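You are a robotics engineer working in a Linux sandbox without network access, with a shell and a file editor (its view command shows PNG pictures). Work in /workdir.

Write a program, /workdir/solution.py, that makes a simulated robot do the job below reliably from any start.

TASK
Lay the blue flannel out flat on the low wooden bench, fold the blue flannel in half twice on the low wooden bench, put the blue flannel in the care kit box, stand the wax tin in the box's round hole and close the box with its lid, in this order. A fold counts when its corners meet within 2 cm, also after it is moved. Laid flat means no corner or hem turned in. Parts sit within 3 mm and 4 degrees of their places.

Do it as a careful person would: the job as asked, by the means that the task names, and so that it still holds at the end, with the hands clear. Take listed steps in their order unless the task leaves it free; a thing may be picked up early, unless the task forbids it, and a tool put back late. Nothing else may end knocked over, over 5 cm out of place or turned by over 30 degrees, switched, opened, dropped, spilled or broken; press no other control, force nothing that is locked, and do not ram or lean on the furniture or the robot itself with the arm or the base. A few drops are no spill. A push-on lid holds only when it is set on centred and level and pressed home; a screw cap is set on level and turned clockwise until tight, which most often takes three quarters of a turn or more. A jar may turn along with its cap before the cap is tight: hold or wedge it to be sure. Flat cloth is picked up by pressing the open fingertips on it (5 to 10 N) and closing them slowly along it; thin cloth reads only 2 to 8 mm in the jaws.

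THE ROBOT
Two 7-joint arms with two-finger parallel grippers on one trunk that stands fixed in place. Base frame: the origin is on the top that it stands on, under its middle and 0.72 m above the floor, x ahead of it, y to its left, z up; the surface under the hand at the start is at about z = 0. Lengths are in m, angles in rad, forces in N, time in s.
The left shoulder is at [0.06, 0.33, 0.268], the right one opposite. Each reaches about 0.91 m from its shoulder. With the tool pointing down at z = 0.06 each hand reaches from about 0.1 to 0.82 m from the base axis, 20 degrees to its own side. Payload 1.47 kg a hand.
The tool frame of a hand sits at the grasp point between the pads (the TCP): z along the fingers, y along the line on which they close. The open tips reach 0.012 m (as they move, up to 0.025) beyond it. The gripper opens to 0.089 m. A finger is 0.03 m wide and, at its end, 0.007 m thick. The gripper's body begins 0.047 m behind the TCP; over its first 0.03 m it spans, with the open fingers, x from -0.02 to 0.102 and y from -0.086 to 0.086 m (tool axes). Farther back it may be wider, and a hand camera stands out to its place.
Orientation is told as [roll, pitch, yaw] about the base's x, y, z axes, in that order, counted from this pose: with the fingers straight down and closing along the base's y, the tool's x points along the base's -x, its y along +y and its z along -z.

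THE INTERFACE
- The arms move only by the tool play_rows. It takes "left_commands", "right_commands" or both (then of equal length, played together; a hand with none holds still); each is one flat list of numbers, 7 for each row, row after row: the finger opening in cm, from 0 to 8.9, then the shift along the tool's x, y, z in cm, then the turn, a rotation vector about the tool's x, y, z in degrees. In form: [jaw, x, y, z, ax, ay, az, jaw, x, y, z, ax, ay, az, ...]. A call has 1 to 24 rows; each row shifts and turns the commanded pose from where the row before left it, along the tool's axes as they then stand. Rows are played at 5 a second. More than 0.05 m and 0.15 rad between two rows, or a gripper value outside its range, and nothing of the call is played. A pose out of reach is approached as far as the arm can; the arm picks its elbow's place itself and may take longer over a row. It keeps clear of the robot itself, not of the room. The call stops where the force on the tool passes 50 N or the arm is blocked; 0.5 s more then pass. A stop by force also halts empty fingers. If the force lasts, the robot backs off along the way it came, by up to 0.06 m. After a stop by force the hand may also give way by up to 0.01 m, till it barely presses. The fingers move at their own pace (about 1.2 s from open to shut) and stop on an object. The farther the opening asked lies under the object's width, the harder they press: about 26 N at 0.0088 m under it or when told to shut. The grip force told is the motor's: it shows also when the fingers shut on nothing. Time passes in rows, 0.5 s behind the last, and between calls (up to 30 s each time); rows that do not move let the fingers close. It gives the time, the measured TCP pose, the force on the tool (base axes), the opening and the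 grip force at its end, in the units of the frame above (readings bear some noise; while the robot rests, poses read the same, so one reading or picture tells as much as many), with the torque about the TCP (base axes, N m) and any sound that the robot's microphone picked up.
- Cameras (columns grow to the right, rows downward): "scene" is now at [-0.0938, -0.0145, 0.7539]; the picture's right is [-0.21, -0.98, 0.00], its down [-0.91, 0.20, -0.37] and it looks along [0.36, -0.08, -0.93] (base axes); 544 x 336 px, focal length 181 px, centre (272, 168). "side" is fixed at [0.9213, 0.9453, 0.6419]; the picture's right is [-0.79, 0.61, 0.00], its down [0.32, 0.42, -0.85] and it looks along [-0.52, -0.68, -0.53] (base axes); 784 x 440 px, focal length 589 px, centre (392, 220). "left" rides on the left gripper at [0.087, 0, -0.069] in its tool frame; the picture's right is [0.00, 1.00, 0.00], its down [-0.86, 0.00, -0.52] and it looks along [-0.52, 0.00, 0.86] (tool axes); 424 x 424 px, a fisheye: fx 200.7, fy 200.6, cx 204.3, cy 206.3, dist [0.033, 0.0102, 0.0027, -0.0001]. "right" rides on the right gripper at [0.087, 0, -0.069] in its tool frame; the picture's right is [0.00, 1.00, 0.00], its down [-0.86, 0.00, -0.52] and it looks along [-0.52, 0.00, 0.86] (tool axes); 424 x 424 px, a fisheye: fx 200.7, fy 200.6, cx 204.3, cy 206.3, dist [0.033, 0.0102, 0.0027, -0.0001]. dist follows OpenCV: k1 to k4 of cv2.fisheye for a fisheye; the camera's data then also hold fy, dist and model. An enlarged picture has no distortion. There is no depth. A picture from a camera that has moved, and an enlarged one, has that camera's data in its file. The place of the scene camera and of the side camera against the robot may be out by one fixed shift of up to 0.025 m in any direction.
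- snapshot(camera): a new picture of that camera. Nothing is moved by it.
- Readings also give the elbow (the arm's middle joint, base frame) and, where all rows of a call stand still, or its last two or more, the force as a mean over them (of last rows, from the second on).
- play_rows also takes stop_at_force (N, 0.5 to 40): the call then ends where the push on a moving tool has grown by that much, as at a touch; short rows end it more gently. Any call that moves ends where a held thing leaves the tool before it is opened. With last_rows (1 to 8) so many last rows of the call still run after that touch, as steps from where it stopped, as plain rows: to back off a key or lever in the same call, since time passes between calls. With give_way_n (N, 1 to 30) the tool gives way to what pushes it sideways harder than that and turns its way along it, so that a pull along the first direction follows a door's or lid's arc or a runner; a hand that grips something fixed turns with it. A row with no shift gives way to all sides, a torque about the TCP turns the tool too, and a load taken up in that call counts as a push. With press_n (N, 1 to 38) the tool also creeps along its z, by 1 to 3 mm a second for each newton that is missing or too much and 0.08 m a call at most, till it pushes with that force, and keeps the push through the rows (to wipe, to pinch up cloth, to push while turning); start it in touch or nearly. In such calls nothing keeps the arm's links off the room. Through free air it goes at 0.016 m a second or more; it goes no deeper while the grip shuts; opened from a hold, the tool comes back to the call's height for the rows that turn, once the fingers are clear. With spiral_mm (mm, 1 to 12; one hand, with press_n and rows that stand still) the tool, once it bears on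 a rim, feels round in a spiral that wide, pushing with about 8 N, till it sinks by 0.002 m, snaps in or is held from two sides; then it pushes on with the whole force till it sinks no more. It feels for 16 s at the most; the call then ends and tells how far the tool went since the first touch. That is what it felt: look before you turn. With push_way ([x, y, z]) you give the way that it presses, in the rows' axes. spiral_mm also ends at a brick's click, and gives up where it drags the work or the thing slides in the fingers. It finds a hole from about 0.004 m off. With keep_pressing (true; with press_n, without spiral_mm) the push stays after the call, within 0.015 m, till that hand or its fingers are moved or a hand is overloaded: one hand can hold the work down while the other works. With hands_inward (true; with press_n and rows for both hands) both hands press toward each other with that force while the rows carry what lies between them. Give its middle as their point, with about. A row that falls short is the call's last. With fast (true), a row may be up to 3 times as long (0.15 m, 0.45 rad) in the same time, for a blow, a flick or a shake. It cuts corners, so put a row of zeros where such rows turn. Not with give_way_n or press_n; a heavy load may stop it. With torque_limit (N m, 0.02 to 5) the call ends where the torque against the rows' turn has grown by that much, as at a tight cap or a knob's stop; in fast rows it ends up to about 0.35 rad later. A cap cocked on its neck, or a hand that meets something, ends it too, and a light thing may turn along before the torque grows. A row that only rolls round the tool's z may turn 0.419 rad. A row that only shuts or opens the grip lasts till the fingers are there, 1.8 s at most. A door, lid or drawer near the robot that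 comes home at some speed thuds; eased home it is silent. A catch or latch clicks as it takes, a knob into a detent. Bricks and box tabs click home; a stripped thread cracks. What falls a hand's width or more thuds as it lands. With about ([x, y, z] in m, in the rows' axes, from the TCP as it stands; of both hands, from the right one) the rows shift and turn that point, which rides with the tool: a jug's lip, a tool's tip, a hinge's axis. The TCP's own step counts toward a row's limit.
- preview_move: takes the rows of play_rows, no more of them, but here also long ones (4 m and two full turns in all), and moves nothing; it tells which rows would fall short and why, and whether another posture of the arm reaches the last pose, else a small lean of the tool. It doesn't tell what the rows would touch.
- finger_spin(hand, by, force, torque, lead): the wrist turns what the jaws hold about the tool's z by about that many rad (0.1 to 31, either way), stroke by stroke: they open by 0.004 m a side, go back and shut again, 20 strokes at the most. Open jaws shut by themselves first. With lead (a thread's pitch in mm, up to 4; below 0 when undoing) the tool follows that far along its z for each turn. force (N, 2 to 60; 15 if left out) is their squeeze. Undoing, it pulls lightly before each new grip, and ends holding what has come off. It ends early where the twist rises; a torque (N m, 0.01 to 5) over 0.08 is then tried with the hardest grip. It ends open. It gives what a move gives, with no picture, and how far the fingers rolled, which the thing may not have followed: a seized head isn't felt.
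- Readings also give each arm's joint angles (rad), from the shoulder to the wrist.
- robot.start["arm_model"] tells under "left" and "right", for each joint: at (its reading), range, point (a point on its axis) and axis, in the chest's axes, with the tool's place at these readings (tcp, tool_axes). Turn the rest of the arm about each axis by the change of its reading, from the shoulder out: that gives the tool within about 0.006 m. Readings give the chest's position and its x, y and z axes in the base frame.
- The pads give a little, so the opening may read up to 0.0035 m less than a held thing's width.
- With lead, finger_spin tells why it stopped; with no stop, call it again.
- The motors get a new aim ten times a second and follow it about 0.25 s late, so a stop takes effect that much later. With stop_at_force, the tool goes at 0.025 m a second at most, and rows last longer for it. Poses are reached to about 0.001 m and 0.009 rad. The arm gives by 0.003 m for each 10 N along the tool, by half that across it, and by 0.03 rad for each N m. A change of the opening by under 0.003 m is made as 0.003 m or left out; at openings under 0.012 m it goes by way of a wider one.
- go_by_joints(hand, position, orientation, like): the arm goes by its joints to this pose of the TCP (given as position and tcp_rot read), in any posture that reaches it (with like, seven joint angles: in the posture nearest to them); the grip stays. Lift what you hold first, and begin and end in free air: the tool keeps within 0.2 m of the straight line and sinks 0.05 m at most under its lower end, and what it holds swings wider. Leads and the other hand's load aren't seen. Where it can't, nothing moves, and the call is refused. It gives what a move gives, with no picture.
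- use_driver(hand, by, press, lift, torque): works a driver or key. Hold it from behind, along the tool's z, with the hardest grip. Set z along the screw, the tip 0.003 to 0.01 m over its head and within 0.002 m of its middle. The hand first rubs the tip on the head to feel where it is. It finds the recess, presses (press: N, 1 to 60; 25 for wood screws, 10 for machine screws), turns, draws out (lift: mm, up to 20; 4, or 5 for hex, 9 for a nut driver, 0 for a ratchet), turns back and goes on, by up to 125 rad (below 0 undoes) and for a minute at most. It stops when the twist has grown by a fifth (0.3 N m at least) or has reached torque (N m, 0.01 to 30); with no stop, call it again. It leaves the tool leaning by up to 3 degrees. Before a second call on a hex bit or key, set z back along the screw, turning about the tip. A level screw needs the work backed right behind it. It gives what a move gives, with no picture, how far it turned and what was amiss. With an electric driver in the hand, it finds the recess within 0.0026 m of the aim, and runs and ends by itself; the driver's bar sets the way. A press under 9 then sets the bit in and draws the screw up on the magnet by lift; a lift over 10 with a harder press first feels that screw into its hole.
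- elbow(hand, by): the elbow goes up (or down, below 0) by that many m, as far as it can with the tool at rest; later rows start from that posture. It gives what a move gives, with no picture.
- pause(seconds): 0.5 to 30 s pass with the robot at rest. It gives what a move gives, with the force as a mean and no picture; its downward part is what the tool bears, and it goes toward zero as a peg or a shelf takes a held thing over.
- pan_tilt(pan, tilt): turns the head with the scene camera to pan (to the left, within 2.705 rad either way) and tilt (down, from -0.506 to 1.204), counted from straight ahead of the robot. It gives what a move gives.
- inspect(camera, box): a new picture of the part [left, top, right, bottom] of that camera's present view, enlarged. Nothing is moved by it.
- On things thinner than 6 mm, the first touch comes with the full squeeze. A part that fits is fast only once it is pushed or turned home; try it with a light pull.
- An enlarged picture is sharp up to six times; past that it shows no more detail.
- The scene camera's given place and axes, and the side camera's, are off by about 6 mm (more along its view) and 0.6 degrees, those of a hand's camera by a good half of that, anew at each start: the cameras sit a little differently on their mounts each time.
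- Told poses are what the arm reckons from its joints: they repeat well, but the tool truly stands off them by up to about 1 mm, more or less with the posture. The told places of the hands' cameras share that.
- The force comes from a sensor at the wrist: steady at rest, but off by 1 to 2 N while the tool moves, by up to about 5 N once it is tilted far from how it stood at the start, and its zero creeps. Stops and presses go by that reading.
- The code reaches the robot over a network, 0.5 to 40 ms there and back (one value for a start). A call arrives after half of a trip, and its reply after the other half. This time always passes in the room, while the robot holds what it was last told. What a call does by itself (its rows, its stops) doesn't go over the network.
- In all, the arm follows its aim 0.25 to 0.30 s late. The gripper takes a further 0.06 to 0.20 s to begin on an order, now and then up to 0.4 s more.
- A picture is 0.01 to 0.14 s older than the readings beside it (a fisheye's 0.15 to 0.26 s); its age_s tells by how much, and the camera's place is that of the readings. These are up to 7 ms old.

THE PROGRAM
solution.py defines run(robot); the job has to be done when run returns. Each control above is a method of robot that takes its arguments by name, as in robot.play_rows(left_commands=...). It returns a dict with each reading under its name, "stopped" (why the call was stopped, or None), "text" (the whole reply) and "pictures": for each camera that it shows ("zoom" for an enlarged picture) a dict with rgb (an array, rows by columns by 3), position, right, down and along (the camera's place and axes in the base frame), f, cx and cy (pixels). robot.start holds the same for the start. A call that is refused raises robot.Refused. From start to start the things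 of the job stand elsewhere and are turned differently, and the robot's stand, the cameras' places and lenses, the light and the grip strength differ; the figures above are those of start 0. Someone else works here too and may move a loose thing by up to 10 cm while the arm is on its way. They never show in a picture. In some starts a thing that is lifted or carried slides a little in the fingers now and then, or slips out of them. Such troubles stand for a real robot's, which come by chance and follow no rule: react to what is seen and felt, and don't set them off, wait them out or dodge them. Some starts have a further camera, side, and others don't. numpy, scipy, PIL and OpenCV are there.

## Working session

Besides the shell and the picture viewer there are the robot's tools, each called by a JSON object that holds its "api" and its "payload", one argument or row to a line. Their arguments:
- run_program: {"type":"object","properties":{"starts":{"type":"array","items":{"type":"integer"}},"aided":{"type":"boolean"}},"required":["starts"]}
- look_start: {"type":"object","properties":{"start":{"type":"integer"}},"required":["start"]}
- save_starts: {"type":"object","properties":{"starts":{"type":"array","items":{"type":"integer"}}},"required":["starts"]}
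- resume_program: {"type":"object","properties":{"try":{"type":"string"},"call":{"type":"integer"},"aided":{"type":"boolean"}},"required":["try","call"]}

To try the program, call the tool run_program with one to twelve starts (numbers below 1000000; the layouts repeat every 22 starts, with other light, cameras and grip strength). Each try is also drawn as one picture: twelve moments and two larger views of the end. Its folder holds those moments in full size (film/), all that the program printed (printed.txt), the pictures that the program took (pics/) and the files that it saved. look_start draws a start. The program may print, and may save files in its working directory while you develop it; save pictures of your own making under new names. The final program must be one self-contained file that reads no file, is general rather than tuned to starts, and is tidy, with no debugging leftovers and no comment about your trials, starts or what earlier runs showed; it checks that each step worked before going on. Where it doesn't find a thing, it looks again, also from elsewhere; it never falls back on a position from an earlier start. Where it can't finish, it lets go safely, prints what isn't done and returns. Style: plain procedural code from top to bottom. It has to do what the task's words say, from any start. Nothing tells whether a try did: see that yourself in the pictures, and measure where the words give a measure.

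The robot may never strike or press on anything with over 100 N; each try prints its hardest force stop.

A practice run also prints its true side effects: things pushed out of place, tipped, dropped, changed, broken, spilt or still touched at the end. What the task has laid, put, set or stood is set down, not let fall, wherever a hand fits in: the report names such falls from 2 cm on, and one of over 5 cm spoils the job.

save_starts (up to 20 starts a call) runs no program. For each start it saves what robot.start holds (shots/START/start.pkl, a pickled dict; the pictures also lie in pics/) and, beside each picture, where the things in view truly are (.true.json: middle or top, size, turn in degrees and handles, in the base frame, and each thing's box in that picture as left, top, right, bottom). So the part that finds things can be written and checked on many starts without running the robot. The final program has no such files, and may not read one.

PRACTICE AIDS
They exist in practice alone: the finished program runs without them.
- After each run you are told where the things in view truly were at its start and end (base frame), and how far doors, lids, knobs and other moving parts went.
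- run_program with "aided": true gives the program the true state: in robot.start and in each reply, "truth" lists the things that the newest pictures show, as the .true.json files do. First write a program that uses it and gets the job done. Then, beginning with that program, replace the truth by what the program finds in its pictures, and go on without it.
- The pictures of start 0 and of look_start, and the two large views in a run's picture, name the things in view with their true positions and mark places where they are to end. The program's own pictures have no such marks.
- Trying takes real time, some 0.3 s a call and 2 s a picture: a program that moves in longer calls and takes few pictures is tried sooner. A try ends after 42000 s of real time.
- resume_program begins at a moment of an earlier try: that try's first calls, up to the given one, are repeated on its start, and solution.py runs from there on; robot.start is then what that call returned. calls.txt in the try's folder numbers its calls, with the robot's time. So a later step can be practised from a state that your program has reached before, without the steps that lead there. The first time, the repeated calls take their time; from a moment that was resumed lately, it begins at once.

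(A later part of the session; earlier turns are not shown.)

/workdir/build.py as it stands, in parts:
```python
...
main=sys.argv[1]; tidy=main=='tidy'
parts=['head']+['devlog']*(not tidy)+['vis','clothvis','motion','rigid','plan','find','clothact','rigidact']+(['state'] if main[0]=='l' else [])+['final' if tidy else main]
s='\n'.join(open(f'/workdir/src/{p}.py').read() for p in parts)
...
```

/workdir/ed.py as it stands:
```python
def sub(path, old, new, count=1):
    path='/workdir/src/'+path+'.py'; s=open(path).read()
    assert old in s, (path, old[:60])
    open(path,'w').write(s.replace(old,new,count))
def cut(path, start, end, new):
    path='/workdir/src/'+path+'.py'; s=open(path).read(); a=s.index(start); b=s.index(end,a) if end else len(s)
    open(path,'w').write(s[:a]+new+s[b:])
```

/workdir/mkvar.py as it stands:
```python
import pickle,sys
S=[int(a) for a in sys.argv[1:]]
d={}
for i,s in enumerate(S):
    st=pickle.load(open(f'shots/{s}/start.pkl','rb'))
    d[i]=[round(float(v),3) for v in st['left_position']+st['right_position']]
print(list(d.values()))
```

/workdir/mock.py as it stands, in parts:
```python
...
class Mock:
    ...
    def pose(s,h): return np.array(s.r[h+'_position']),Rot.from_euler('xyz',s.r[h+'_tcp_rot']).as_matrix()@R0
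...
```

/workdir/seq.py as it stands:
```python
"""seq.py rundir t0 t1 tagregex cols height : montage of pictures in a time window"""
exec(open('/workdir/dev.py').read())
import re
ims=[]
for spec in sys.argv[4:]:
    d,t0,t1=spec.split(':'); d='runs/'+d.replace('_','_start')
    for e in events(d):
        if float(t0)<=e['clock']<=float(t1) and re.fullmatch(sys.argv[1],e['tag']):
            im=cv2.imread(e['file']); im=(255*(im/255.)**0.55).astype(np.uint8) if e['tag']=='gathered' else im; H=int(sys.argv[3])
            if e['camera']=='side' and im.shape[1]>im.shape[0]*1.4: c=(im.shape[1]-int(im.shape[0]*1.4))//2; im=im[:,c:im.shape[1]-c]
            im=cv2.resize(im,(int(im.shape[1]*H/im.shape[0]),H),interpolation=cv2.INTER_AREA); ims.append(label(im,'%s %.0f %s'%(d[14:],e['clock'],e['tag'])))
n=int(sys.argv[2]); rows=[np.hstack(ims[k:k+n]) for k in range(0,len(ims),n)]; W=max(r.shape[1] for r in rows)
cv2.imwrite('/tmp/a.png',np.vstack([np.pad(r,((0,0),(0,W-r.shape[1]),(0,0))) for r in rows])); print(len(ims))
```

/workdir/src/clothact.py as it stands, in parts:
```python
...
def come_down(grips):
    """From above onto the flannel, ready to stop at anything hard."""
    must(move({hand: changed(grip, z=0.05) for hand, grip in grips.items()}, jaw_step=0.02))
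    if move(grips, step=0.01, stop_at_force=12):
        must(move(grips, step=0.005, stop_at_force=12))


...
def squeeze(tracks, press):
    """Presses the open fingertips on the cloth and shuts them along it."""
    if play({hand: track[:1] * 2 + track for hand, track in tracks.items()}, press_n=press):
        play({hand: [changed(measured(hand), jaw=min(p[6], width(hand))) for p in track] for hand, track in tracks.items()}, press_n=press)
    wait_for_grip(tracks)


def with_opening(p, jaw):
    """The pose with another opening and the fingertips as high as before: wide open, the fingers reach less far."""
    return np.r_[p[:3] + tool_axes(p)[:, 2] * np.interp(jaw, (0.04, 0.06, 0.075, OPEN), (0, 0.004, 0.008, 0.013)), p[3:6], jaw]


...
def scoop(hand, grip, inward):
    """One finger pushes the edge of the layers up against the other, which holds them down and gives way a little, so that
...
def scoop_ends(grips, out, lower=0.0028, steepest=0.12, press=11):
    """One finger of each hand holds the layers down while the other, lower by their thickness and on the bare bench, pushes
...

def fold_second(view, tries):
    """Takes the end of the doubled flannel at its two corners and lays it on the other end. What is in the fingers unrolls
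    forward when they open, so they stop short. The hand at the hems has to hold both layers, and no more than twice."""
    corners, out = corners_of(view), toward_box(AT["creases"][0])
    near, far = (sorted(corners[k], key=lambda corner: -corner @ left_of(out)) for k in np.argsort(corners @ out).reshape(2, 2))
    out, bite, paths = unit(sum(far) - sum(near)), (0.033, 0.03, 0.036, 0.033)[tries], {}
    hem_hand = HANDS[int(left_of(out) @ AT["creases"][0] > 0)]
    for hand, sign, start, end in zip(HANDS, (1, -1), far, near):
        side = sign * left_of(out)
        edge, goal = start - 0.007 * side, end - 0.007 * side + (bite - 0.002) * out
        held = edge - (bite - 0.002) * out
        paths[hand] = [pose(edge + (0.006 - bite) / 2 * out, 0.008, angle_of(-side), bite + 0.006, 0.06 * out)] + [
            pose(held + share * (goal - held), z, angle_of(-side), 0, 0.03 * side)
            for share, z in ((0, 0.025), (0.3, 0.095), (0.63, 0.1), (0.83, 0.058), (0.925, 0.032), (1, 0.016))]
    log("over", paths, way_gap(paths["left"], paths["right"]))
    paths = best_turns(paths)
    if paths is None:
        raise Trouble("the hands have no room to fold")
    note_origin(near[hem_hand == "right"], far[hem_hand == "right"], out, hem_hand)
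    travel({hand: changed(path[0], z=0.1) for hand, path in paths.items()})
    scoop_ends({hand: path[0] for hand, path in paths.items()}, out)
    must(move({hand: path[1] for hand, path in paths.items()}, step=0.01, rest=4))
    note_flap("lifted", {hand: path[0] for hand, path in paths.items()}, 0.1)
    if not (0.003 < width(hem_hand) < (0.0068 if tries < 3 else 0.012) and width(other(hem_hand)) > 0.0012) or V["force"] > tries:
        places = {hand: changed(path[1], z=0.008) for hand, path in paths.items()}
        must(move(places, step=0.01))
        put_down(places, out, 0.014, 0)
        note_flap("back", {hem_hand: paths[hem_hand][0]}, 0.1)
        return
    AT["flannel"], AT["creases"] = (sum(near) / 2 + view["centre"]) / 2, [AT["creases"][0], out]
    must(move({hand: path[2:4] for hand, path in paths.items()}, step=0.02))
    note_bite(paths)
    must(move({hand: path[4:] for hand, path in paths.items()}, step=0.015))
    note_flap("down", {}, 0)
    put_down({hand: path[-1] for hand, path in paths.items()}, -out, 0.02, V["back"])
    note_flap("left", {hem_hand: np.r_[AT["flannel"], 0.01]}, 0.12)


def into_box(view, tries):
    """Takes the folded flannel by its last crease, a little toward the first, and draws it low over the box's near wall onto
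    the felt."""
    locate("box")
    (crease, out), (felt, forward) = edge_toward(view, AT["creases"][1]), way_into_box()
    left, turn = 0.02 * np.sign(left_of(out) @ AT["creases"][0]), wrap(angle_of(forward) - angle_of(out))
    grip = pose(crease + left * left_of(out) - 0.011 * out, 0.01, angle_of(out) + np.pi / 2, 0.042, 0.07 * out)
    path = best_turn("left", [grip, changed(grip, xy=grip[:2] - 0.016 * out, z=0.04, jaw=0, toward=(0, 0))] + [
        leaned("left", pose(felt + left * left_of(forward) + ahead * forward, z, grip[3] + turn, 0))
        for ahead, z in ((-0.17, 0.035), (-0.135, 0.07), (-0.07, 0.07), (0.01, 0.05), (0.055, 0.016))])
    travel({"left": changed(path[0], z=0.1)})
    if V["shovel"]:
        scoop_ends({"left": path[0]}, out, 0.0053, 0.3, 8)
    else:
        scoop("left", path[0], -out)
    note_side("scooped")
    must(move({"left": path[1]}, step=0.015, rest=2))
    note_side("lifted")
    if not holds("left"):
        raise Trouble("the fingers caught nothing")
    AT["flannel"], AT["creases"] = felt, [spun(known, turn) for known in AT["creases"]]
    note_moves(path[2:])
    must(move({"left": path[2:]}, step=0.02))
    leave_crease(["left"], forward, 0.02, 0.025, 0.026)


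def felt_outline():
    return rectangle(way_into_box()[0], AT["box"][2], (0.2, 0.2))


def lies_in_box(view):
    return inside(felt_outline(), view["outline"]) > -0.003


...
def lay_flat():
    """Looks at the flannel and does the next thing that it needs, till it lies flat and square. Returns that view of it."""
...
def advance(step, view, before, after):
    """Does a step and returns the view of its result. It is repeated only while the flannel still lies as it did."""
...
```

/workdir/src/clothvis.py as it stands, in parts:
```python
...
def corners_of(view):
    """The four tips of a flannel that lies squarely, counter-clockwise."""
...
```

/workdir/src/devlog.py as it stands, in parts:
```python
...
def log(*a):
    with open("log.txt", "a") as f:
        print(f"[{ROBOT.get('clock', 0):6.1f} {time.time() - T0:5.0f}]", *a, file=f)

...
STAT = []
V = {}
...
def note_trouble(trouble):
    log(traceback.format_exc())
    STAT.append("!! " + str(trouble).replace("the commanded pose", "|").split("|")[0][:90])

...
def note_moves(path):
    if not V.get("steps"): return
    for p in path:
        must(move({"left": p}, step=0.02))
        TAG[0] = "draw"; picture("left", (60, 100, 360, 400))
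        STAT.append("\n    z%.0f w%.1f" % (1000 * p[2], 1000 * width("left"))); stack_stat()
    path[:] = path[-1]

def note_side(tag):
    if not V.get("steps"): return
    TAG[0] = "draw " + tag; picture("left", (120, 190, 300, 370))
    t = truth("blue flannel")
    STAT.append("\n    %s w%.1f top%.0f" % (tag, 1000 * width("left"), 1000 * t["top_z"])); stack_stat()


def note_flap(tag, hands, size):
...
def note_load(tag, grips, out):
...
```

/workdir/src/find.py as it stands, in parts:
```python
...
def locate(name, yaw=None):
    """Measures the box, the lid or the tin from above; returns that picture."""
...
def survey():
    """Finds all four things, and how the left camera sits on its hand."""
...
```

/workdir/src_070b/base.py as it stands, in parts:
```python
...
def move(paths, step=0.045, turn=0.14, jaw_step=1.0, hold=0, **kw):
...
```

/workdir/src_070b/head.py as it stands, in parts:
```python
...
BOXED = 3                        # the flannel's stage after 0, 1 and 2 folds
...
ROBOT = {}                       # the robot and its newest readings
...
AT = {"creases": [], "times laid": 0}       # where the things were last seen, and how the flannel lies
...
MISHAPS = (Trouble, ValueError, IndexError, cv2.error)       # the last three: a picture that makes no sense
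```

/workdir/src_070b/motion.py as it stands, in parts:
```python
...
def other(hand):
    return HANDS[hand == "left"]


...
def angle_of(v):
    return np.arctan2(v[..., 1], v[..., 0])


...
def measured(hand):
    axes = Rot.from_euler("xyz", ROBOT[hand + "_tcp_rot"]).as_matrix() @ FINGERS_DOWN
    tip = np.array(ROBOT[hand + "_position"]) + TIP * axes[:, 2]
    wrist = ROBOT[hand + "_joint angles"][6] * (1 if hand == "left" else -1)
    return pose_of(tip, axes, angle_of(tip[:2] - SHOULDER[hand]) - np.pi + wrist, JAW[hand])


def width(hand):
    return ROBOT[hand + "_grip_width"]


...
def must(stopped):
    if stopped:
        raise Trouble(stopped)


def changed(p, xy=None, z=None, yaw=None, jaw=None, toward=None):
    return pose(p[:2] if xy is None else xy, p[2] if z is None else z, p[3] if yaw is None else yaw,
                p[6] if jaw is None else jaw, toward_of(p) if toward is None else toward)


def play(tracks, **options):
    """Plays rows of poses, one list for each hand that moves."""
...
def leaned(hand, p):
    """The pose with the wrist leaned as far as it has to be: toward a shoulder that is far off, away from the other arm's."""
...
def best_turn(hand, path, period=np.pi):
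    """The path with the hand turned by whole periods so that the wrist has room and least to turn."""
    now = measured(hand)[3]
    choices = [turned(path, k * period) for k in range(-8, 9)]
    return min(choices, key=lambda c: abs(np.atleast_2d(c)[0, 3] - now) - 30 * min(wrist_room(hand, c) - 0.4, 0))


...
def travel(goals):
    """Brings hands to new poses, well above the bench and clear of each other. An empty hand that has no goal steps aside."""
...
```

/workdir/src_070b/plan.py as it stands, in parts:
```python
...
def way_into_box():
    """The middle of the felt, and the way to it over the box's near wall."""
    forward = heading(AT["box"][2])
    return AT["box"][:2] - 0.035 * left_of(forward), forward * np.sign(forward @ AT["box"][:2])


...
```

```bash
cd /workdir && sed -n 50,72p runs/072_start165/log.txt | cut -c1-400; grep -E "^(21[4-9]|22[0-5])\." runs/072_start165/moves.txt | cut -c1-220;  grep -E "^(30[2-9]|31[0-2])\." runs/072_start171/moves.txt | cut -c1-220; grep -E "^(39[0-9]|40[0-2])\." runs/072_start154/moves.txt | cut -c1-220
```

```text
[ 222.6  1482] fell short right [ 0.517   0.0634  0.025  -4.4296  0.0288  0.0084  0.    ] clock: 222.6
left_position: [0.4726, 0.1921, 0.0437]
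left_tcp_rot: [-0.005, -0.024, -1.29]
left_wrist_force: [0.1, -1.6, 0.0]
left_mean force: [0.15, -1.81, 0.01]
left_torque: [-0.09, -0.03, 0.0]
left_grip_width: 0.0044
left_grasp_force: 27.7
left_joint angles: [0.405, 0.215, -0.087, 2.386, 0.082, 0.534, 2.101]
left_elbow: [0.1663, 0.289, 0.5429]
right_position: [0.511, 0.0611, 0.0399]
right_tcp_rot: [0.01, -0.027, 1.853]
right_wrist_force: [-0.8, 1.8, 0.3]
right_mean force: [-0.77, 1.9, 0.33]
right_torque: [0.06, -0.01, -0.01]
right_grip_width: 0.0041
right_grasp_force: 10.0
right_joint angles: [0.714, 0.654, -0.009, 1.682, 0.047, 0.803, 1.962]
right_elbow: [0.227, -0.1862, 0.4682]
left joints allow a turn about the tool's z of: [5.934, -1.047]
right joints allow a turn about the tool's z of: [1.571, -5.585]
chest position: [0.0001, 0.0001, 0.268]
chest axes: [[1.0, 0.0, 0.0], [0.0, 1.0, 0.0], [0.0, 0.0, 1.0]]
214.1 play_rows l [ 0.494  0.196  0.008 -1.292] [ 0.37  0.32 -0.08  2.25  0.1   0.62  2.05] 0.0388 0.1 r [ 0.533  0.068  0.008 -4.43 ] [ 0.7   0.78 -0.01  1.47  0.04  0.94  1.96] 0.0384 0.0
215.6 play_rows l [ 0.496  0.197  0.    -1.281] [ 0.37  0.35 -0.09  2.24  0.11  0.62  2.06] 0.0399 2.3 r [ 0.536  0.069  0.    -4.431] [ 0.7   0.8  -0.01  1.47  0.04  0.93  1.95] 0.0396 1.9
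218.4 play_rows l [ 0.48   0.19   0.001 -1.292] [ 0.36  0.33 -0.06  2.25  0.14  0.66  2.03] 0.0088 26.3 r [ 0.521  0.065  0.001 -4.428] [0.69 0.79 0.   1.48 0.06 0.98 1.94] 0.0041 9.8
219.5 pause l [ 0.48   0.19   0.001 -1.292] [ 0.36  0.33 -0.06  2.25  0.14  0.66  2.03] 0.0088 26.8 r [ 0.521  0.065  0.001 -4.428] [0.69 0.79 0.   1.48 0.06 0.98 1.94] 0.0041 10.1
220.6 pause l [ 0.48   0.19   0.001 -1.292] [ 0.36  0.33 -0.06  2.25  0.14  0.66  2.03] 0.0088 26.9 r [ 0.521  0.065  0.001 -4.428] [0.69 0.79 0.   1.48 0.06 0.98 1.94] 0.0041 9.3
222.6 play_rows l [ 0.473  0.191  0.019 -1.29 ] [ 0.4   0.22 -0.09  2.39  0.08  0.53  2.1 ] 0.0044 27.7 r [ 0.511  0.062  0.015 -4.43 ] [ 0.71  0.65 -0.01  1.68  0.05  0.8   1.96] 0.0041 10.0
224.2 play_rows l [ 0.473  0.192  0.019 -1.29 ] [ 0.4   0.22 -0.09  2.38  0.08  0.54  2.1 ] 0.0044 28.5 r [ 0.511  0.061  0.016 -4.43 ] [ 0.71  0.65 -0.01  1.68  0.05  0.8   1.96] 0.0292 0.0
303.3 play_rows l [ 0.502  0.197  0.    -1.274] [ 0.36  0.36 -0.08  2.22  0.12  0.62  2.06] 0.0365 1.5 r [ 0.54   0.069  0.001 -4.419] [ 0.68  0.81 -0.    1.45  0.04  0.93  1.94] 0.0367 1.7
305.9 play_rows l [ 0.489  0.192  0.001 -1.283] [ 0.35  0.35 -0.07  2.22  0.14  0.66  2.03] 0.0059 8.3 r [ 0.526  0.065  0.002 -4.424] [0.68 0.81 0.   1.43 0.05 1.01 1.94] 0.0059 20.8
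307.0 pause l [ 0.489  0.192  0.001 -1.283] [ 0.35  0.35 -0.07  2.22  0.14  0.66  2.03] 0.0059 8.6 r [ 0.526  0.065  0.002 -4.424] [0.68 0.81 0.   1.43 0.05 1.01 1.94] 0.0059 20.5
308.1 pause l [ 0.489  0.192  0.001 -1.283] [ 0.35  0.35 -0.07  2.22  0.14  0.66  2.03] 0.0059 8.3 r [ 0.526  0.065  0.002 -4.424] [0.68 0.81 0.   1.43 0.05 1.01 1.94] 0.0059 20.6
310.1 play_rows l [ 0.48   0.192  0.018 -1.277] [ 0.39  0.24 -0.08  2.35  0.1   0.55  2.09] 0.0059 8.7 r [ 0.516  0.062  0.015 -4.414] [0.7  0.67 0.   1.66 0.04 0.81 1.94] 0.0059 20.5
311.6 play_rows l [ 0.48   0.193  0.018 -1.276] [ 0.39  0.24 -0.08  2.35  0.1   0.55  2.09] 0.0059 8.3 r [ 0.516  0.061  0.015 -4.414] [0.7  0.67 0.   1.66 0.04 0.81 1.94] 0.0308 0.1
390.6 play_rows l [ 0.262  0.055  0.045 -1.369] [ 0.7  -0.14  0.24  2.72  0.09  0.53  2.63] 0.0236 0.0 r [ 0.288 -0.078  0.045 -4.511] [ 0.75 -0.14  0.08  2.73  0.07  0.53  2.14] 0.0236 0.1
392.0 play_rows l [ 0.286  0.059  0.05  -1.377] [ 0.67 -0.1   0.21  2.66  0.04  0.58  2.61] 0.0128 0.0 r [ 0.313 -0.072  0.05  -4.518] [ 0.72 -0.07  0.08  2.63  0.01  0.59  2.17] 0.0124 0.0
394.0 play_rows l [ 0.286  0.06   0.012 -1.377] [ 0.65  0.03  0.22  2.67 -0.02  0.45  2.66] 0.0128 0.1 r [ 0.312 -0.072  0.012 -4.518] [ 0.71  0.04  0.08  2.65 -0.01  0.45  2.18] 0.0124 0.1
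397.8 play_rows l [ 0.271  0.056  0.003 -1.379] [ 0.68  0.04  0.24  2.7  -0.03  0.39  2.7 ] 0.0445 1.8 r [ 0.298 -0.074  0.002 -4.513] [0.72 0.05 0.1  2.69 0.   0.39 2.19] 0.0452 1.1
398.9 play_rows l [ 0.27   0.057  0.028 -1.377] [ 0.68 -0.06  0.24  2.7   0.03  0.5   2.66] 0.0464 0.2 r [ 0.295 -0.076  0.027 -4.515] [ 0.72 -0.04  0.1   2.69  0.02  0.49  2.18] 0.0468 0.0
```

```bash
cd /workdir && python3 seq.py "flap lifted" 8 240 072_154:0:999 072_155:0:999 072_158:0:999 072_159:0:999 072_163:0:999 072_165:0:999 072_167:0:999 072_168:0:999 072_173:0:999 072_172:0:999
```

```text
38
```

View /tmp/a.png

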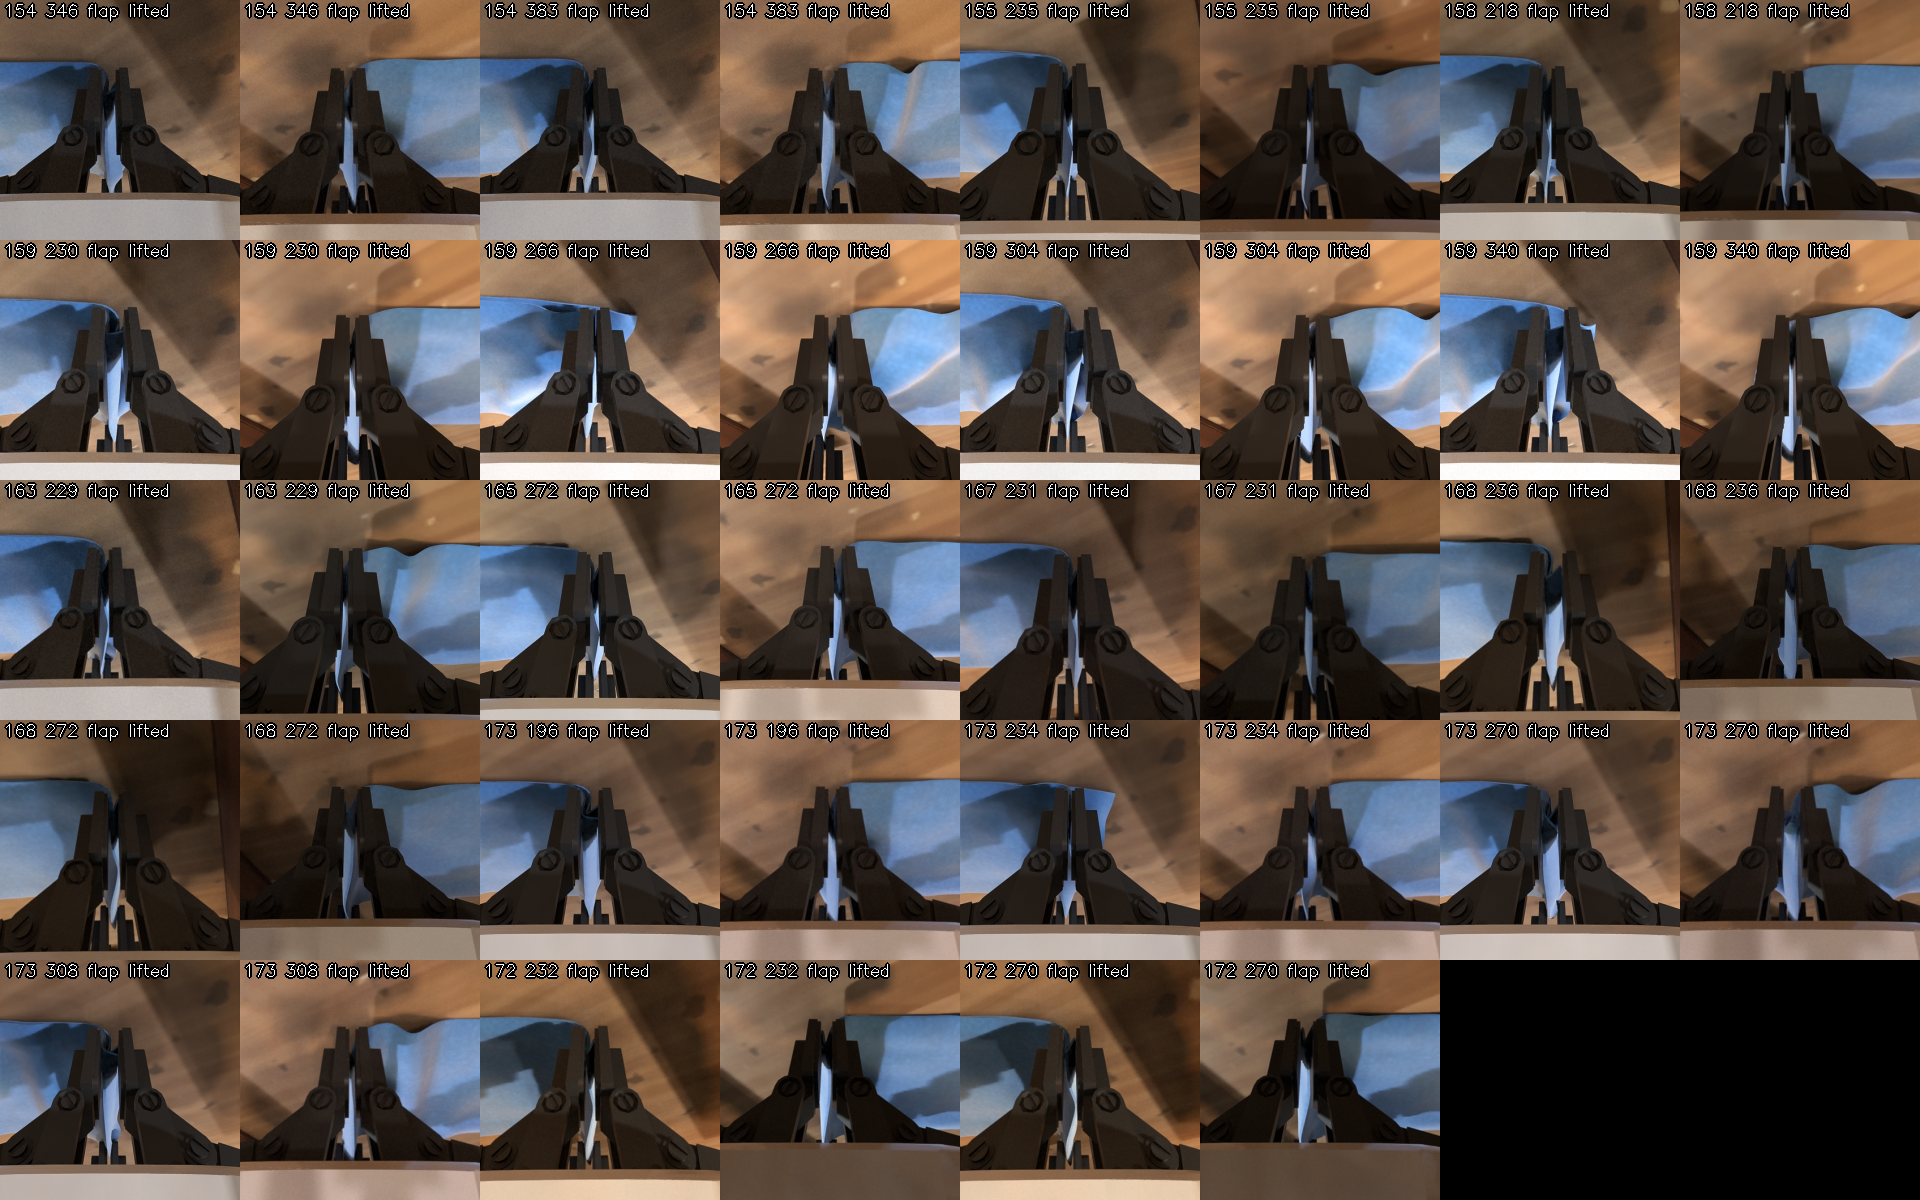

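```bash
cd /workdir && tail -18 runs/069_start110/solution.py; awk '/^def scoop_ends/,/^def crease_point/' runs/069_start110/solution.py; for s in 110 111 114 119 120 121 123 126 129; do echo "== $s"; awk '/STAT/{f=1} f' runs/069_start$s/log.txt | grep -E "hem [lr]|lifted w[0-9.]+/|left w|s2 |s3 |STAT" | cut -c1-200; done
```

```text
def run(robot):
    ROBOT.update(robot.start, robot=robot)
    k = int(round(1e4 * sum(robot.start["left_position"] + robot.start["right_position"]))) % 2
    V.update({"steps": 1, "jam": 0.02, "box": 0.015, "step": 0.003, "bite": (0.03, 0.044)[k]})
    try:
        survey()
        view = lay_flat()
        view = advance(fold_first, view, 0, 1)
        view = advance(fold_second, view, 1, 2)
        spy("flap side away", np.r_[AT["flannel"], 0.01], 0.12)
        view = advance(into_box, view, 2, BOXED)
    except (GivenUp, Undone, *MISHAPS) as reason:
        note_trouble(reason)
    log("STAT", *STAT)
def scoop_ends(grips, out):
    """One finger of each hand holds both layers down while the other, on the bare bench, pushes their edges up against it."""
    come_down(grips)
    free, step = {hand: np.array(ROBOT[hand + "_torque"]) for hand in grips}, dict.fromkeys(grips, V["step"])
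    for _ in range(4):
        play({hand: [changed(grip, z=min(measured(hand)[2], 0.004), toward=step[hand] / (grip[6] + 0.007) * out)] * 4 for hand, grip in grips.items()}, press_n=8)
        twist = {hand: (ROBOT[hand + "_torque"] - free[hand])[:2] @ left_of(out) for hand in grips}
        STAT.append("\n      " + " ".join("%s step%.1f z%.1f out%.2f side%.2f" % (hand[0], 1000 * step[hand], 1000 * measured(hand)[2], -twist[hand], (ROBOT[hand + "_torque"] - free[hand])[:2] @ out) for hand in grips))
        step = {hand: step[hand] + 0.004 * (twist[hand] + 0.03) for hand in grips}
        if max(abs(value + 0.03) for value in twist.values()) < 0.05:
            break
    note_flap("pressed", grips, 0)
    squeeze({hand: [changed(grip, xy=grip[:2] - out * (grip[6] - max(jaw, 0.005)) / 2, z=measured(hand)[2], jaw=jaw, toward=min(step[hand] / (jaw + 0.007), 0.12) * out)
                    for jaw in (*np.arange(grip[6], 0.0125, -0.004), 0, 0)] for hand, grip in grips.items()}, 8)
    note_flap("taken", grips, 0.1)


def fold_second(view):
    """Takes the end of the doubled flannel at its two corners and lays it on the other end."""
    corners, out = corners_of(view), toward_box(AT["creases"][0])
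    near, far = (sorted(corners[k], key=lambda corner: -corner @ left_of(out)) for k in np.argsort(corners @ out).reshape(2, 2))
    out, bite, paths = unit(sum(far) - sum(near)), V["bite"], {}
    hem_hand = HANDS[int(left_of(out) @ AT["creases"][0] > 0)]
    for hand, sign, start, end in zip(HANDS, (1, -1), far, near):
        side = sign * left_of(out)
        edge, goal = start - 0.007 * side, end - 0.007 * side + 0.007 * out
        held = edge - (bite - 0.002) * out
        paths[hand] = [pose(edge + (0.006 - bite) / 2 * out, 0.008, angle_of(-side), bite + 0.006, 0.06 * out)] + [
            pose(held + share * (goal - held), z, angle_of(-side), 0, 0.03 * side)
            for share, z in ((0, 0.025), (0.3, 0.095), (0.6, 0.1), (0.87, 0.055), (0.99, 0.025), (1, 0.012))]
    log("over", paths, way_gap(paths["left"], paths["right"]))
    paths = best_turns(paths)
    if paths is None:
        raise Trouble("the hands have no room to fold")
    V.update(origin=near[hem_hand == "right"], out=out)
    STAT.append("hem %s axis%.0f bite%.0f" % (hem_hand[0], np.degrees(angle_of(out)), 1000 * bite))
    travel({hand: changed(path[0], z=0.1) for hand, path in paths.items()})
    hands = HANDS
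    for _ in range(3):
        scoop_ends({hand: paths[hand][0] for hand in hands}, out)
        move({hand: path[1] for hand, path in paths.items()}, step=0.01, rest=4)
        note_flap("lifted", {hand: paths[hand][0] for hand in hands}, 0.1)
        hands = [hand for hand in HANDS if width(hand) < (0.003 if hand == hem_hand else 0.0012)]
        if not hands:
            break
        must(move({hand: changed(path[1], z=0.006) for hand, path in paths.items()}, step=0.01))
        must(move({hand: changed(paths[hand][0], z=0.007) for hand in hands}, jaw_step=0.008, rest=2))
    else:
        raise Trouble("the fingers got a poor bite")
    AT["flannel"], AT["creases"] = (sum(near) / 2 + view["centre"]) / 2, [AT["creases"][0], out]
    must(move({hand: path[2:4] for hand, path in paths.items()}, step=0.02))
    note_flap("over", {"left": np.r_[view["centre"], 0.04]}, 0.17)
    must(move({hand: path[4:] for hand, path in paths.items()}, step=0.015))
    note_flap("down", {hem_hand: np.r_[AT["flannel"], 0.01]}, 0.12)
    must(move({hand: changed(path[-1], xy=path[-1][:2] - 0.004 * out, jaw=0.024) for hand, path in paths.items()}, rest=3))
    must(move({hand: [changed(measured(hand), z=0.04), changed(measured(hand), z=0.1)] for hand in HANDS}, step=[0.01, 0.03]))


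def crease_point(view, aside):
== 110
[ 259.7  1779] STAT 
 226s s1 a0.52 [ 5 10] o0.52 z11: hem l axis8 bite44 
    lifted w3.1/5.1 top48 0(-9 -2 z1) 1(-255 -7 z22) 2(-256 -4 z35) 3(-12 0 z11) 
== 111
[ 274.1  1927] STAT 
 213s s1 a0.51 [4 4] o0.51 z10: hem l axis15 bite30 
    lifted w4.9/1.9 top38 0(-1 0 z1) 1(-268 -2 z19) 2(-268 2 z24) 3(-4 3 z2) 
 247s s2 a0.29 [35] o0.29 z20: L167 0(-13 -1 z1) 1(9 -1 z16) 2(19 2 z10) 3(-15 0 z2) l9.7 
 274s s3 a0.28 [33] o0.28 z29: L166 0(-11 -2 z6) 1(-0 0 z24) 2(20 4 z15) 3(-10 -3 z8)
== 114
[ 242.1  1703] STAT 
 210s s1 a0.52 [2 6] o0.52 z11: hem l axis14 bite30 
    lifted w5.1/1.9 top35 0(-6 -1 z1) 1(-271 -7 z19) 2(-271 -0 z21) 3(-7 -1 z3) 
== 119
[ 241.3  1661] STAT 
 203s s1 a0.52 [2 4] o0.52 z12: hem l axis19 bite44 
    lifted w5.9/4.8 top37 0(-2 2 z1) 1(-264 -5 z6) 2(-255 -3 z31) 3(-4 2 z3) 
== 120
[ 432.3  3397] STAT 
 251s s1 a0.52 [2 3] o0.51 z11: hem l axis5 bite30 
    lifted w2.0/1.6 top35 0(-3 1 z1) 1(-294 -8 z1) 2(-268 -2 z33) 3(-4 1 z3) 
    lifted w2.3/1.6 top47 0(-5 4 z1) 1(-268 -4 z28) 2(-268 -4 z44) 3(-7 4 z3) 
    lifted w1.6/1.6 top49 0(-6 5 z1) 1(-296 -3 z3) 2(-268 -6 z49) 3(-8 5 z3) !! the fingers got a poor bite 
 338s s1 a0.52 [3 7] o0.51 z13: hem l axis4 bite30 
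    lifted w2.3/4.3 top46 0(-1 2 z1) 1(-267 -7 z28) 2(-267 -10 z44) 3(-4 4 z3) 
    lifted w2.3/4.3 top50 0(-1 3 z1) 1(-266 -9 z34) 2(-266 -10 z48) 3(-5 5 z2) 
    lifted w2.3/4.3 top51 0(-2 4 z1) 1(-267 -14 z33) 2(-266 -11 z49) 3(-8 6 z2) !! the fingers got a poor bite 
== 121
[ 252.9  1845] STAT 
 204s s1 a0.53 [2 6] o0.52 z11: hem l axis16 bite30 
    lifted w2.4/1.9 top35 0(-4 -0 z1) 1(-297 -5 z1) 2(-269 3 z20) 3(-5 0 z2) 
    lifted w3.6/1.9 top36 0(-7 2 z1) 1(-270 -10 z17) 2(-269 -4 z23) 3(-8 4 z2) 
== 123
[ 273.7  2031] STAT 
 210s s1 a0.53 [1 6] o0.52 z12: hem l axis15 bite44 
    lifted w4.5/6.4 top38 0(-3 2 z1) 1(-256 -1 z18) 2(-257 5 z23) 3(-4 4 z2) 
 245s s2 a0.30 [38] o0.29 z22: L170 0(-13 -0 z1) 1(6 -3 z17) 2(22 1 z13) 3(-15 3 z2) l5.9 
 274s s3 a0.28 [38] o0.28 z28: L168 0(-12 3 z6) 1(1 -5 z24) 2(23 -1 z16) 3(-12 3 z7)
== 126
[ 275.5  1910] STAT 
 240s s1 a0.52 [3 4] o0.52 z11: hem l axis15 bite44 
    lifted w4.0/4.8 top40 0(-5 2 z1) 1(-254 -11 z22) 2(-255 -0 z22) 3(-7 2 z3) 
== 129
[ 222.5  1622] STAT 
 189s s1 a0.52 [3 5] o0.51 z13: hem l axis9 bite30 
    lifted w4.4/3.6 top37 0(-10 -4 z1) 1(-270 -5 z19) 2(-270 1 z24) 3(-11 -1 z2) 
```

```bash
cd /workdir && cp -r src src_072 && cat > /tmp/ed3.py <<'EOF'
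from ed import sub, cut
cut('clothact','def scoop_ends(grips, out','def fold_second(view, tries):','''def scoop_ends(grips, out):
    """One finger of each hand holds both layers down while the other, lower by their thickness and on the bare bench, pushes
    their edges up against it."""
    def closed_to(grip, jaw, z):
        return changed(grip, xy=grip[:2] - out * (grip[6] - max(jaw, 0.005)) / 2, z=z, jaw=jaw, toward=min(0.0033 / (jaw + 0.007), 0.14) * out)

    come_down({hand: closed_to(grip, grip[6], grip[2]) for hand, grip in grips.items()})
    note_load("free", grips, out)
    play({hand: [closed_to(grip, grip[6], 0.003)] * 5 for hand, grip in grips.items()}, press_n=12)
    note_load("pressed", grips, out)
    squeeze({hand: [closed_to(grip, jaw, measured(hand)[2]) for jaw in (*np.arange(grip[6], 0.0125, -0.004), 0, 0)] for hand, grip in grips.items()}, 12)


def put_down(places, forward, behind):
    """Opens the fingers, from which the ends unroll forward. Then one finger of each hand pins the cloth behind that place while
    the other wipes its end flat."""
    move({hand: changed(p, xy=p[:2] + 0.004 * forward, jaw=0.024) for hand, p in places.items()}, rest=3)
    must(move({hand: changed(measured(hand), z=0.045, jaw=0.024) for hand in places}, step=0.01))
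    note_flap("released", {}, 0)
    starts = {hand: changed(p, xy=p[:2] - behind * forward, z=0.012, jaw=0.013, toward=(0, 0)) for hand, p in places.items()}
    jaws = (*[0.013] * 4, *np.linspace(0.013, 0.053, 7), 0.053)
    come_down(starts)
    play({hand: [with_opening(changed(p, xy=p[:2] + forward * (jaw - p[6]) / 2), jaw) for jaw in jaws] for hand, p in starts.items()}, press_n=6)
    must(move({hand: [changed(measured(hand), z=0.04), changed(measured(hand), z=0.1)] for hand in starts}, step=[0.012, 0.03]))


''')
sub('clothact','(0.033, 0.03, 0.036, 0.033)[tries]','V["bites"][tries]')
sub('clothact','end - 0.007 * side + (bite - 0.002) * out','end - 0.007 * side + (0.007 + 0.82 * bite) * out')
sub('clothact','''    must(move({hand: path[1] for hand, path in paths.items()}, step=0.01, rest=4))
    note_flap("lifted"''','''    move({hand: path[1] for hand, path in paths.items()}, step=0.01, rest=4)
    note_flap("lifted"''')
sub('clothact','''< (0.0068 if tries < 3 else 0.012) and width(other(hem_hand)) > 0.0012) or V["force"] > tries:
        places = {hand: changed(path[1], z=0.008) for hand, path in paths.items()}
        must(move(places, step=0.01))
        put_down(places, out, 0.014, 0)''','''< 0.0072 and width(other(hem_hand)) > 0.0012):
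        places = {hand: changed(path[1], z=0.008) for hand, path in paths.items()}
        move(places, step=0.01)
        put_down(places, out, 0.047 - bite)''')
sub('clothact','''-out, 0.02, V["back"])''','''-out, 0.05 - (0.007 + 0.82 * bite))''')
sub('clothact','''    if V["shovel"]:
        scoop_ends({"left": path[0]}, out, 0.0053, 0.3, 8)
    else:
        scoop("left", path[0], -out)
''','''    scoop("left", path[0], -out)
''')
sub('clothact','''    note_moves(path[2:])
''','')
sub('clothact','''def felt_outline():''','''def press_end(view):
    """Presses the end of the flap, which stands up a little, down on the layers under it."""
    (across, along), felt = AT["creases"], way_into_box()[0]
    corner = corners_of(view)[(corners_of(view) @ (across + along)).argmin()] - felt
    for aside in V["asides"]:
        spot = felt + max(corner @ across + aside, -0.07) * across + max(corner @ along + 0.012, -0.065) * along
        spot = best_turn("left", leaned("left", pose(spot, 0.02, angle_of(across), 0)))
        travel({"left": changed(spot, z=0.08)})
        come_down({"left": spot})
        play({"left": [spot] * 6}, press_n=6)
        note_side("pressing")
        must(move({"left": changed(spot, z=0.08)}, step=0.015))
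        note_side("pressed%.0f" % (1000 * aside))


def felt_outline():''')
sub('clothact','''            view = advance(into_box, view, 2, BOXED)
            locate("box")
            if lies_in_box(view):
                return''','''            view = advance(into_box, view, 2, BOXED)
            locate("box")
            if lies_in_box(view):
                return press_end(view)''')
open('/workdir/src/e10.py','w').write('''
def trial_gather(view):
    (across, along), felt = AT["creases"], way_into_box()[0]
    corner = corners_of(view)[(corners_of(view) @ (across + along)).argmin()]
    start = best_turn("left", leaned("left", pose(corner + 0.012 * across + 0.052 * along, 0.02, angle_of(across), 0.013)))
    travel({"left": changed(start, z=0.08)})
    for jaws in ((*[0.013] * 4, *np.linspace(0.013, 0.053, 7), 0.053), (*[0.053] * 4, *np.linspace(0.053, 0.03, 5), 0.03, 0.03)):
        track = [with_opening(changed(start, xy=start[:2] - along * (jaw - start[6]) / 2), jaw) for jaw in jaws]
        come_down({"left": track[0]})
        play({"left": track}, press_n=6)
        note_side("wiping")
        move({"left": changed(measured("left"), z=0.08)}, step=0.015)
        note_side("wiped")


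def run(robot):
    ROBOT.update(robot.start, robot=robot)
    k = int(np.linalg.norm(np.array(XVAR) - (robot.start["left_position"] + robot.start["right_position"]), axis=1).argmin())
    V.update({"steps": 1, "bites": (0.044, 0.028, 0.044, 0.028) if k % 3 == 2 else (0.028, 0.028, 0.044, 0.028), "asides": (0.012, 0.05, 0.1)})
    STAT.append("bite%s" % V["bites"][0])
    try:
        survey()
        view = lay_flat()
        view = advance(fold_first, view, 0, 1)
        view = advance(fold_second, view, 1, 2)
        view = advance(into_box, view, 2, BOXED)
        press_end(view)
        trial_gather(view)
    except (GivenUp, Undone, *MISHAPS) as reason:
        note_trouble(reason)
    log("STAT", *STAT)
''')
EOF
PYTHONPATH=. python3 /tmp/ed3.py; VAR="[[0]*6]" python3 build.py e10 235; timeout 500 python3 mock.py 0 2>&1 | tail -22
```

```text
 101s s0 a1.01 D17/16 [296 296 296 296] o0.99 z10: diag 13 in45 pull12.8 
 115s s0 a1.01 D17/17 [296 296 296 296] o0.99 z10: diag 13 in45 pull13.2 
 129s s0 a1.01 D17/16 [296 296 296 296] o0.99 z10: way-81 turn-37 l4.0/r4.0 sym149,149,-147,-147 l4.0/r4.0 
 153s s1 a0.51 [0 0] o0.99 z10: hem l axis9 far-296 l(z1.4 Fz0.0 Fo0.0 inner0.50) r(z1.4 Fz0.0 Fo0.0 inner0.50) l4.0/r4.0 
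    lifted w4.0/4.0 top10 0(-296 -0 z0) 1(-0 -0 z0) 2(-0 -0 z0) 3(-296 -0 z0) l4.0/r4.0 
    down w4.0/4.0 top10 0(-296 -0 z0) 1(-0 -0 z0) 2(-0 -0 z0) 3(-296 -0 z0) 
    released w24.0/24.0 top10 0(-296 -0 z0) 1(-0 -0 z0) 2(-0 -0 z0) 3(-296 -0 z0) 
    left w53.0/53.0 top10 0(-296 -0 z0) 1(-0 -0 z0) 2(-0 -0 z0) 3(-296 -0 z0) 
 183s s2 a0.26 [148 148 150 150] o0.99 z10: L151 0(-74 75 z0) 1(74 75 z0) 2(74 -75 z0) 3(-74 -75 z0) l4.0 
    scooped w4.0 top10 0(-74 75 z0) 1(74 75 z0) 2(74 -75 z0) 3(-74 -75 z0) 
    lifted w4.0 top10 0(-74 75 z0) 1(74 75 z0) 2(74 -75 z0) 3(-74 -75 z0) 
 204s s3 a0.24 [150 150 150 150] o0.99 z10: L145 0(-75 75 z0) 1(75 75 z0) 2(75 -75 z0) 3(-75 -75 z0) 
    pressing w2.5 top10 0(-75 75 z0) 1(75 75 z0) 2(75 -75 z0) 3(-75 -75 z0) 
    pressed12 w4.0 top10 0(-75 75 z0) 1(75 75 z0) 2(75 -75 z0) 3(-75 -75 z0) 
    pressing w2.5 top10 0(-75 75 z0) 1(75 75 z0) 2(75 -75 z0) 3(-75 -75 z0) 
    pressed50 w4.0 top10 0(-75 75 z0) 1(75 75 z0) 2(75 -75 z0) 3(-75 -75 z0) 
    pressing w2.5 top10 0(-75 75 z0) 1(75 75 z0) 2(75 -75 z0) 3(-75 -75 z0) 
    pressed100 w4.0 top10 0(-75 75 z0) 1(75 75 z0) 2(75 -75 z0) 3(-75 -75 z0) 
    wiping w53.0 top10 0(-75 75 z0) 1(75 75 z0) 2(75 -75 z0) 3(-75 -75 z0) 
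    wiped w53.0 top10 0(-75 75 z0) 1(75 75 z0) 2(75 -75 z0) 3(-75 -75 z0) 
    wiping w30.0 top10 0(-75 75 z0) 1(75 75 z0) 2(75 -75 z0) 3(-75 -75 z0) 
    wiped w30.0 top10 0(-75 75 z0) 1(75 75 z0) 2(75 -75 z0) 3(-75 -75 z0)
```

{"api": "save_starts", "payload": {
  "starts": [176,177,180,181,185,187,189,190,193,194,195,197]
}}

```text
shots/176: start.pkl, pics/000_scene.true.json, pics/000_right.true.json, pics/000_left.true.json, pics/000_side.true.json
shots/177: start.pkl, pics/000_scene.true.json, pics/000_right.true.json, pics/000_left.true.json, pics/000_side.true.json
shots/180: start.pkl, pics/000_scene.true.json, pics/000_right.true.json, pics/000_left.true.json, pics/000_side.true.json
shots/181: start.pkl, pics/000_scene.true.json, pics/000_right.true.json, pics/000_left.true.json, pics/000_side.true.json
shots/185: start.pkl, pics/000_scene.true.json, pics/000_right.true.json, pics/000_left.true.json, pics/000_side.true.json
shots/187: start.pkl, pics/000_scene.true.json, pics/000_right.true.json, pics/000_left.true.json, pics/000_side.true.json
shots/189: start.pkl, pics/000_scene.true.json, pics/000_right.true.json, pics/000_left.true.json, pics/000_side.true.json
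shots/190: start.pkl, pics/000_scene.true.json, pics/000_right.true.json, pics/000_left.true.json, pics/000_side.true.json
shots/193: start.pkl, pics/000_scene.true.json, pics/000_right.true.json, pics/000_left.true.json, pics/000_side.true.json
shots/194: start.pkl, pics/000_scene.true.json, pics/000_right.true.json, pics/000_left.true.json, pics/000_side.true.json
shots/195: start.pkl, pics/000_scene.true.json, pics/000_right.true.json, pics/000_left.true.json, pics/000_side.true.json
shots/197: start.pkl, pics/000_scene.true.json, pics/000_right.true.json, pics/000_left.true.json, pics/000_side.true.json
```

```bash
cd /workdir && VAR="$(python3 mkvar.py 176 177 180 181 185 187 189 190 193 194 195 197)" python3 build.py e10 235; python3 -c "import ast;ast.parse(open('solution.py').read())"; tail -5 solution.py
```

```text
        press_end(view)
        trial_gather(view)
    except (GivenUp, Undone, *MISHAPS) as reason:
        note_trouble(reason)
    log("STAT", *STAT)
```

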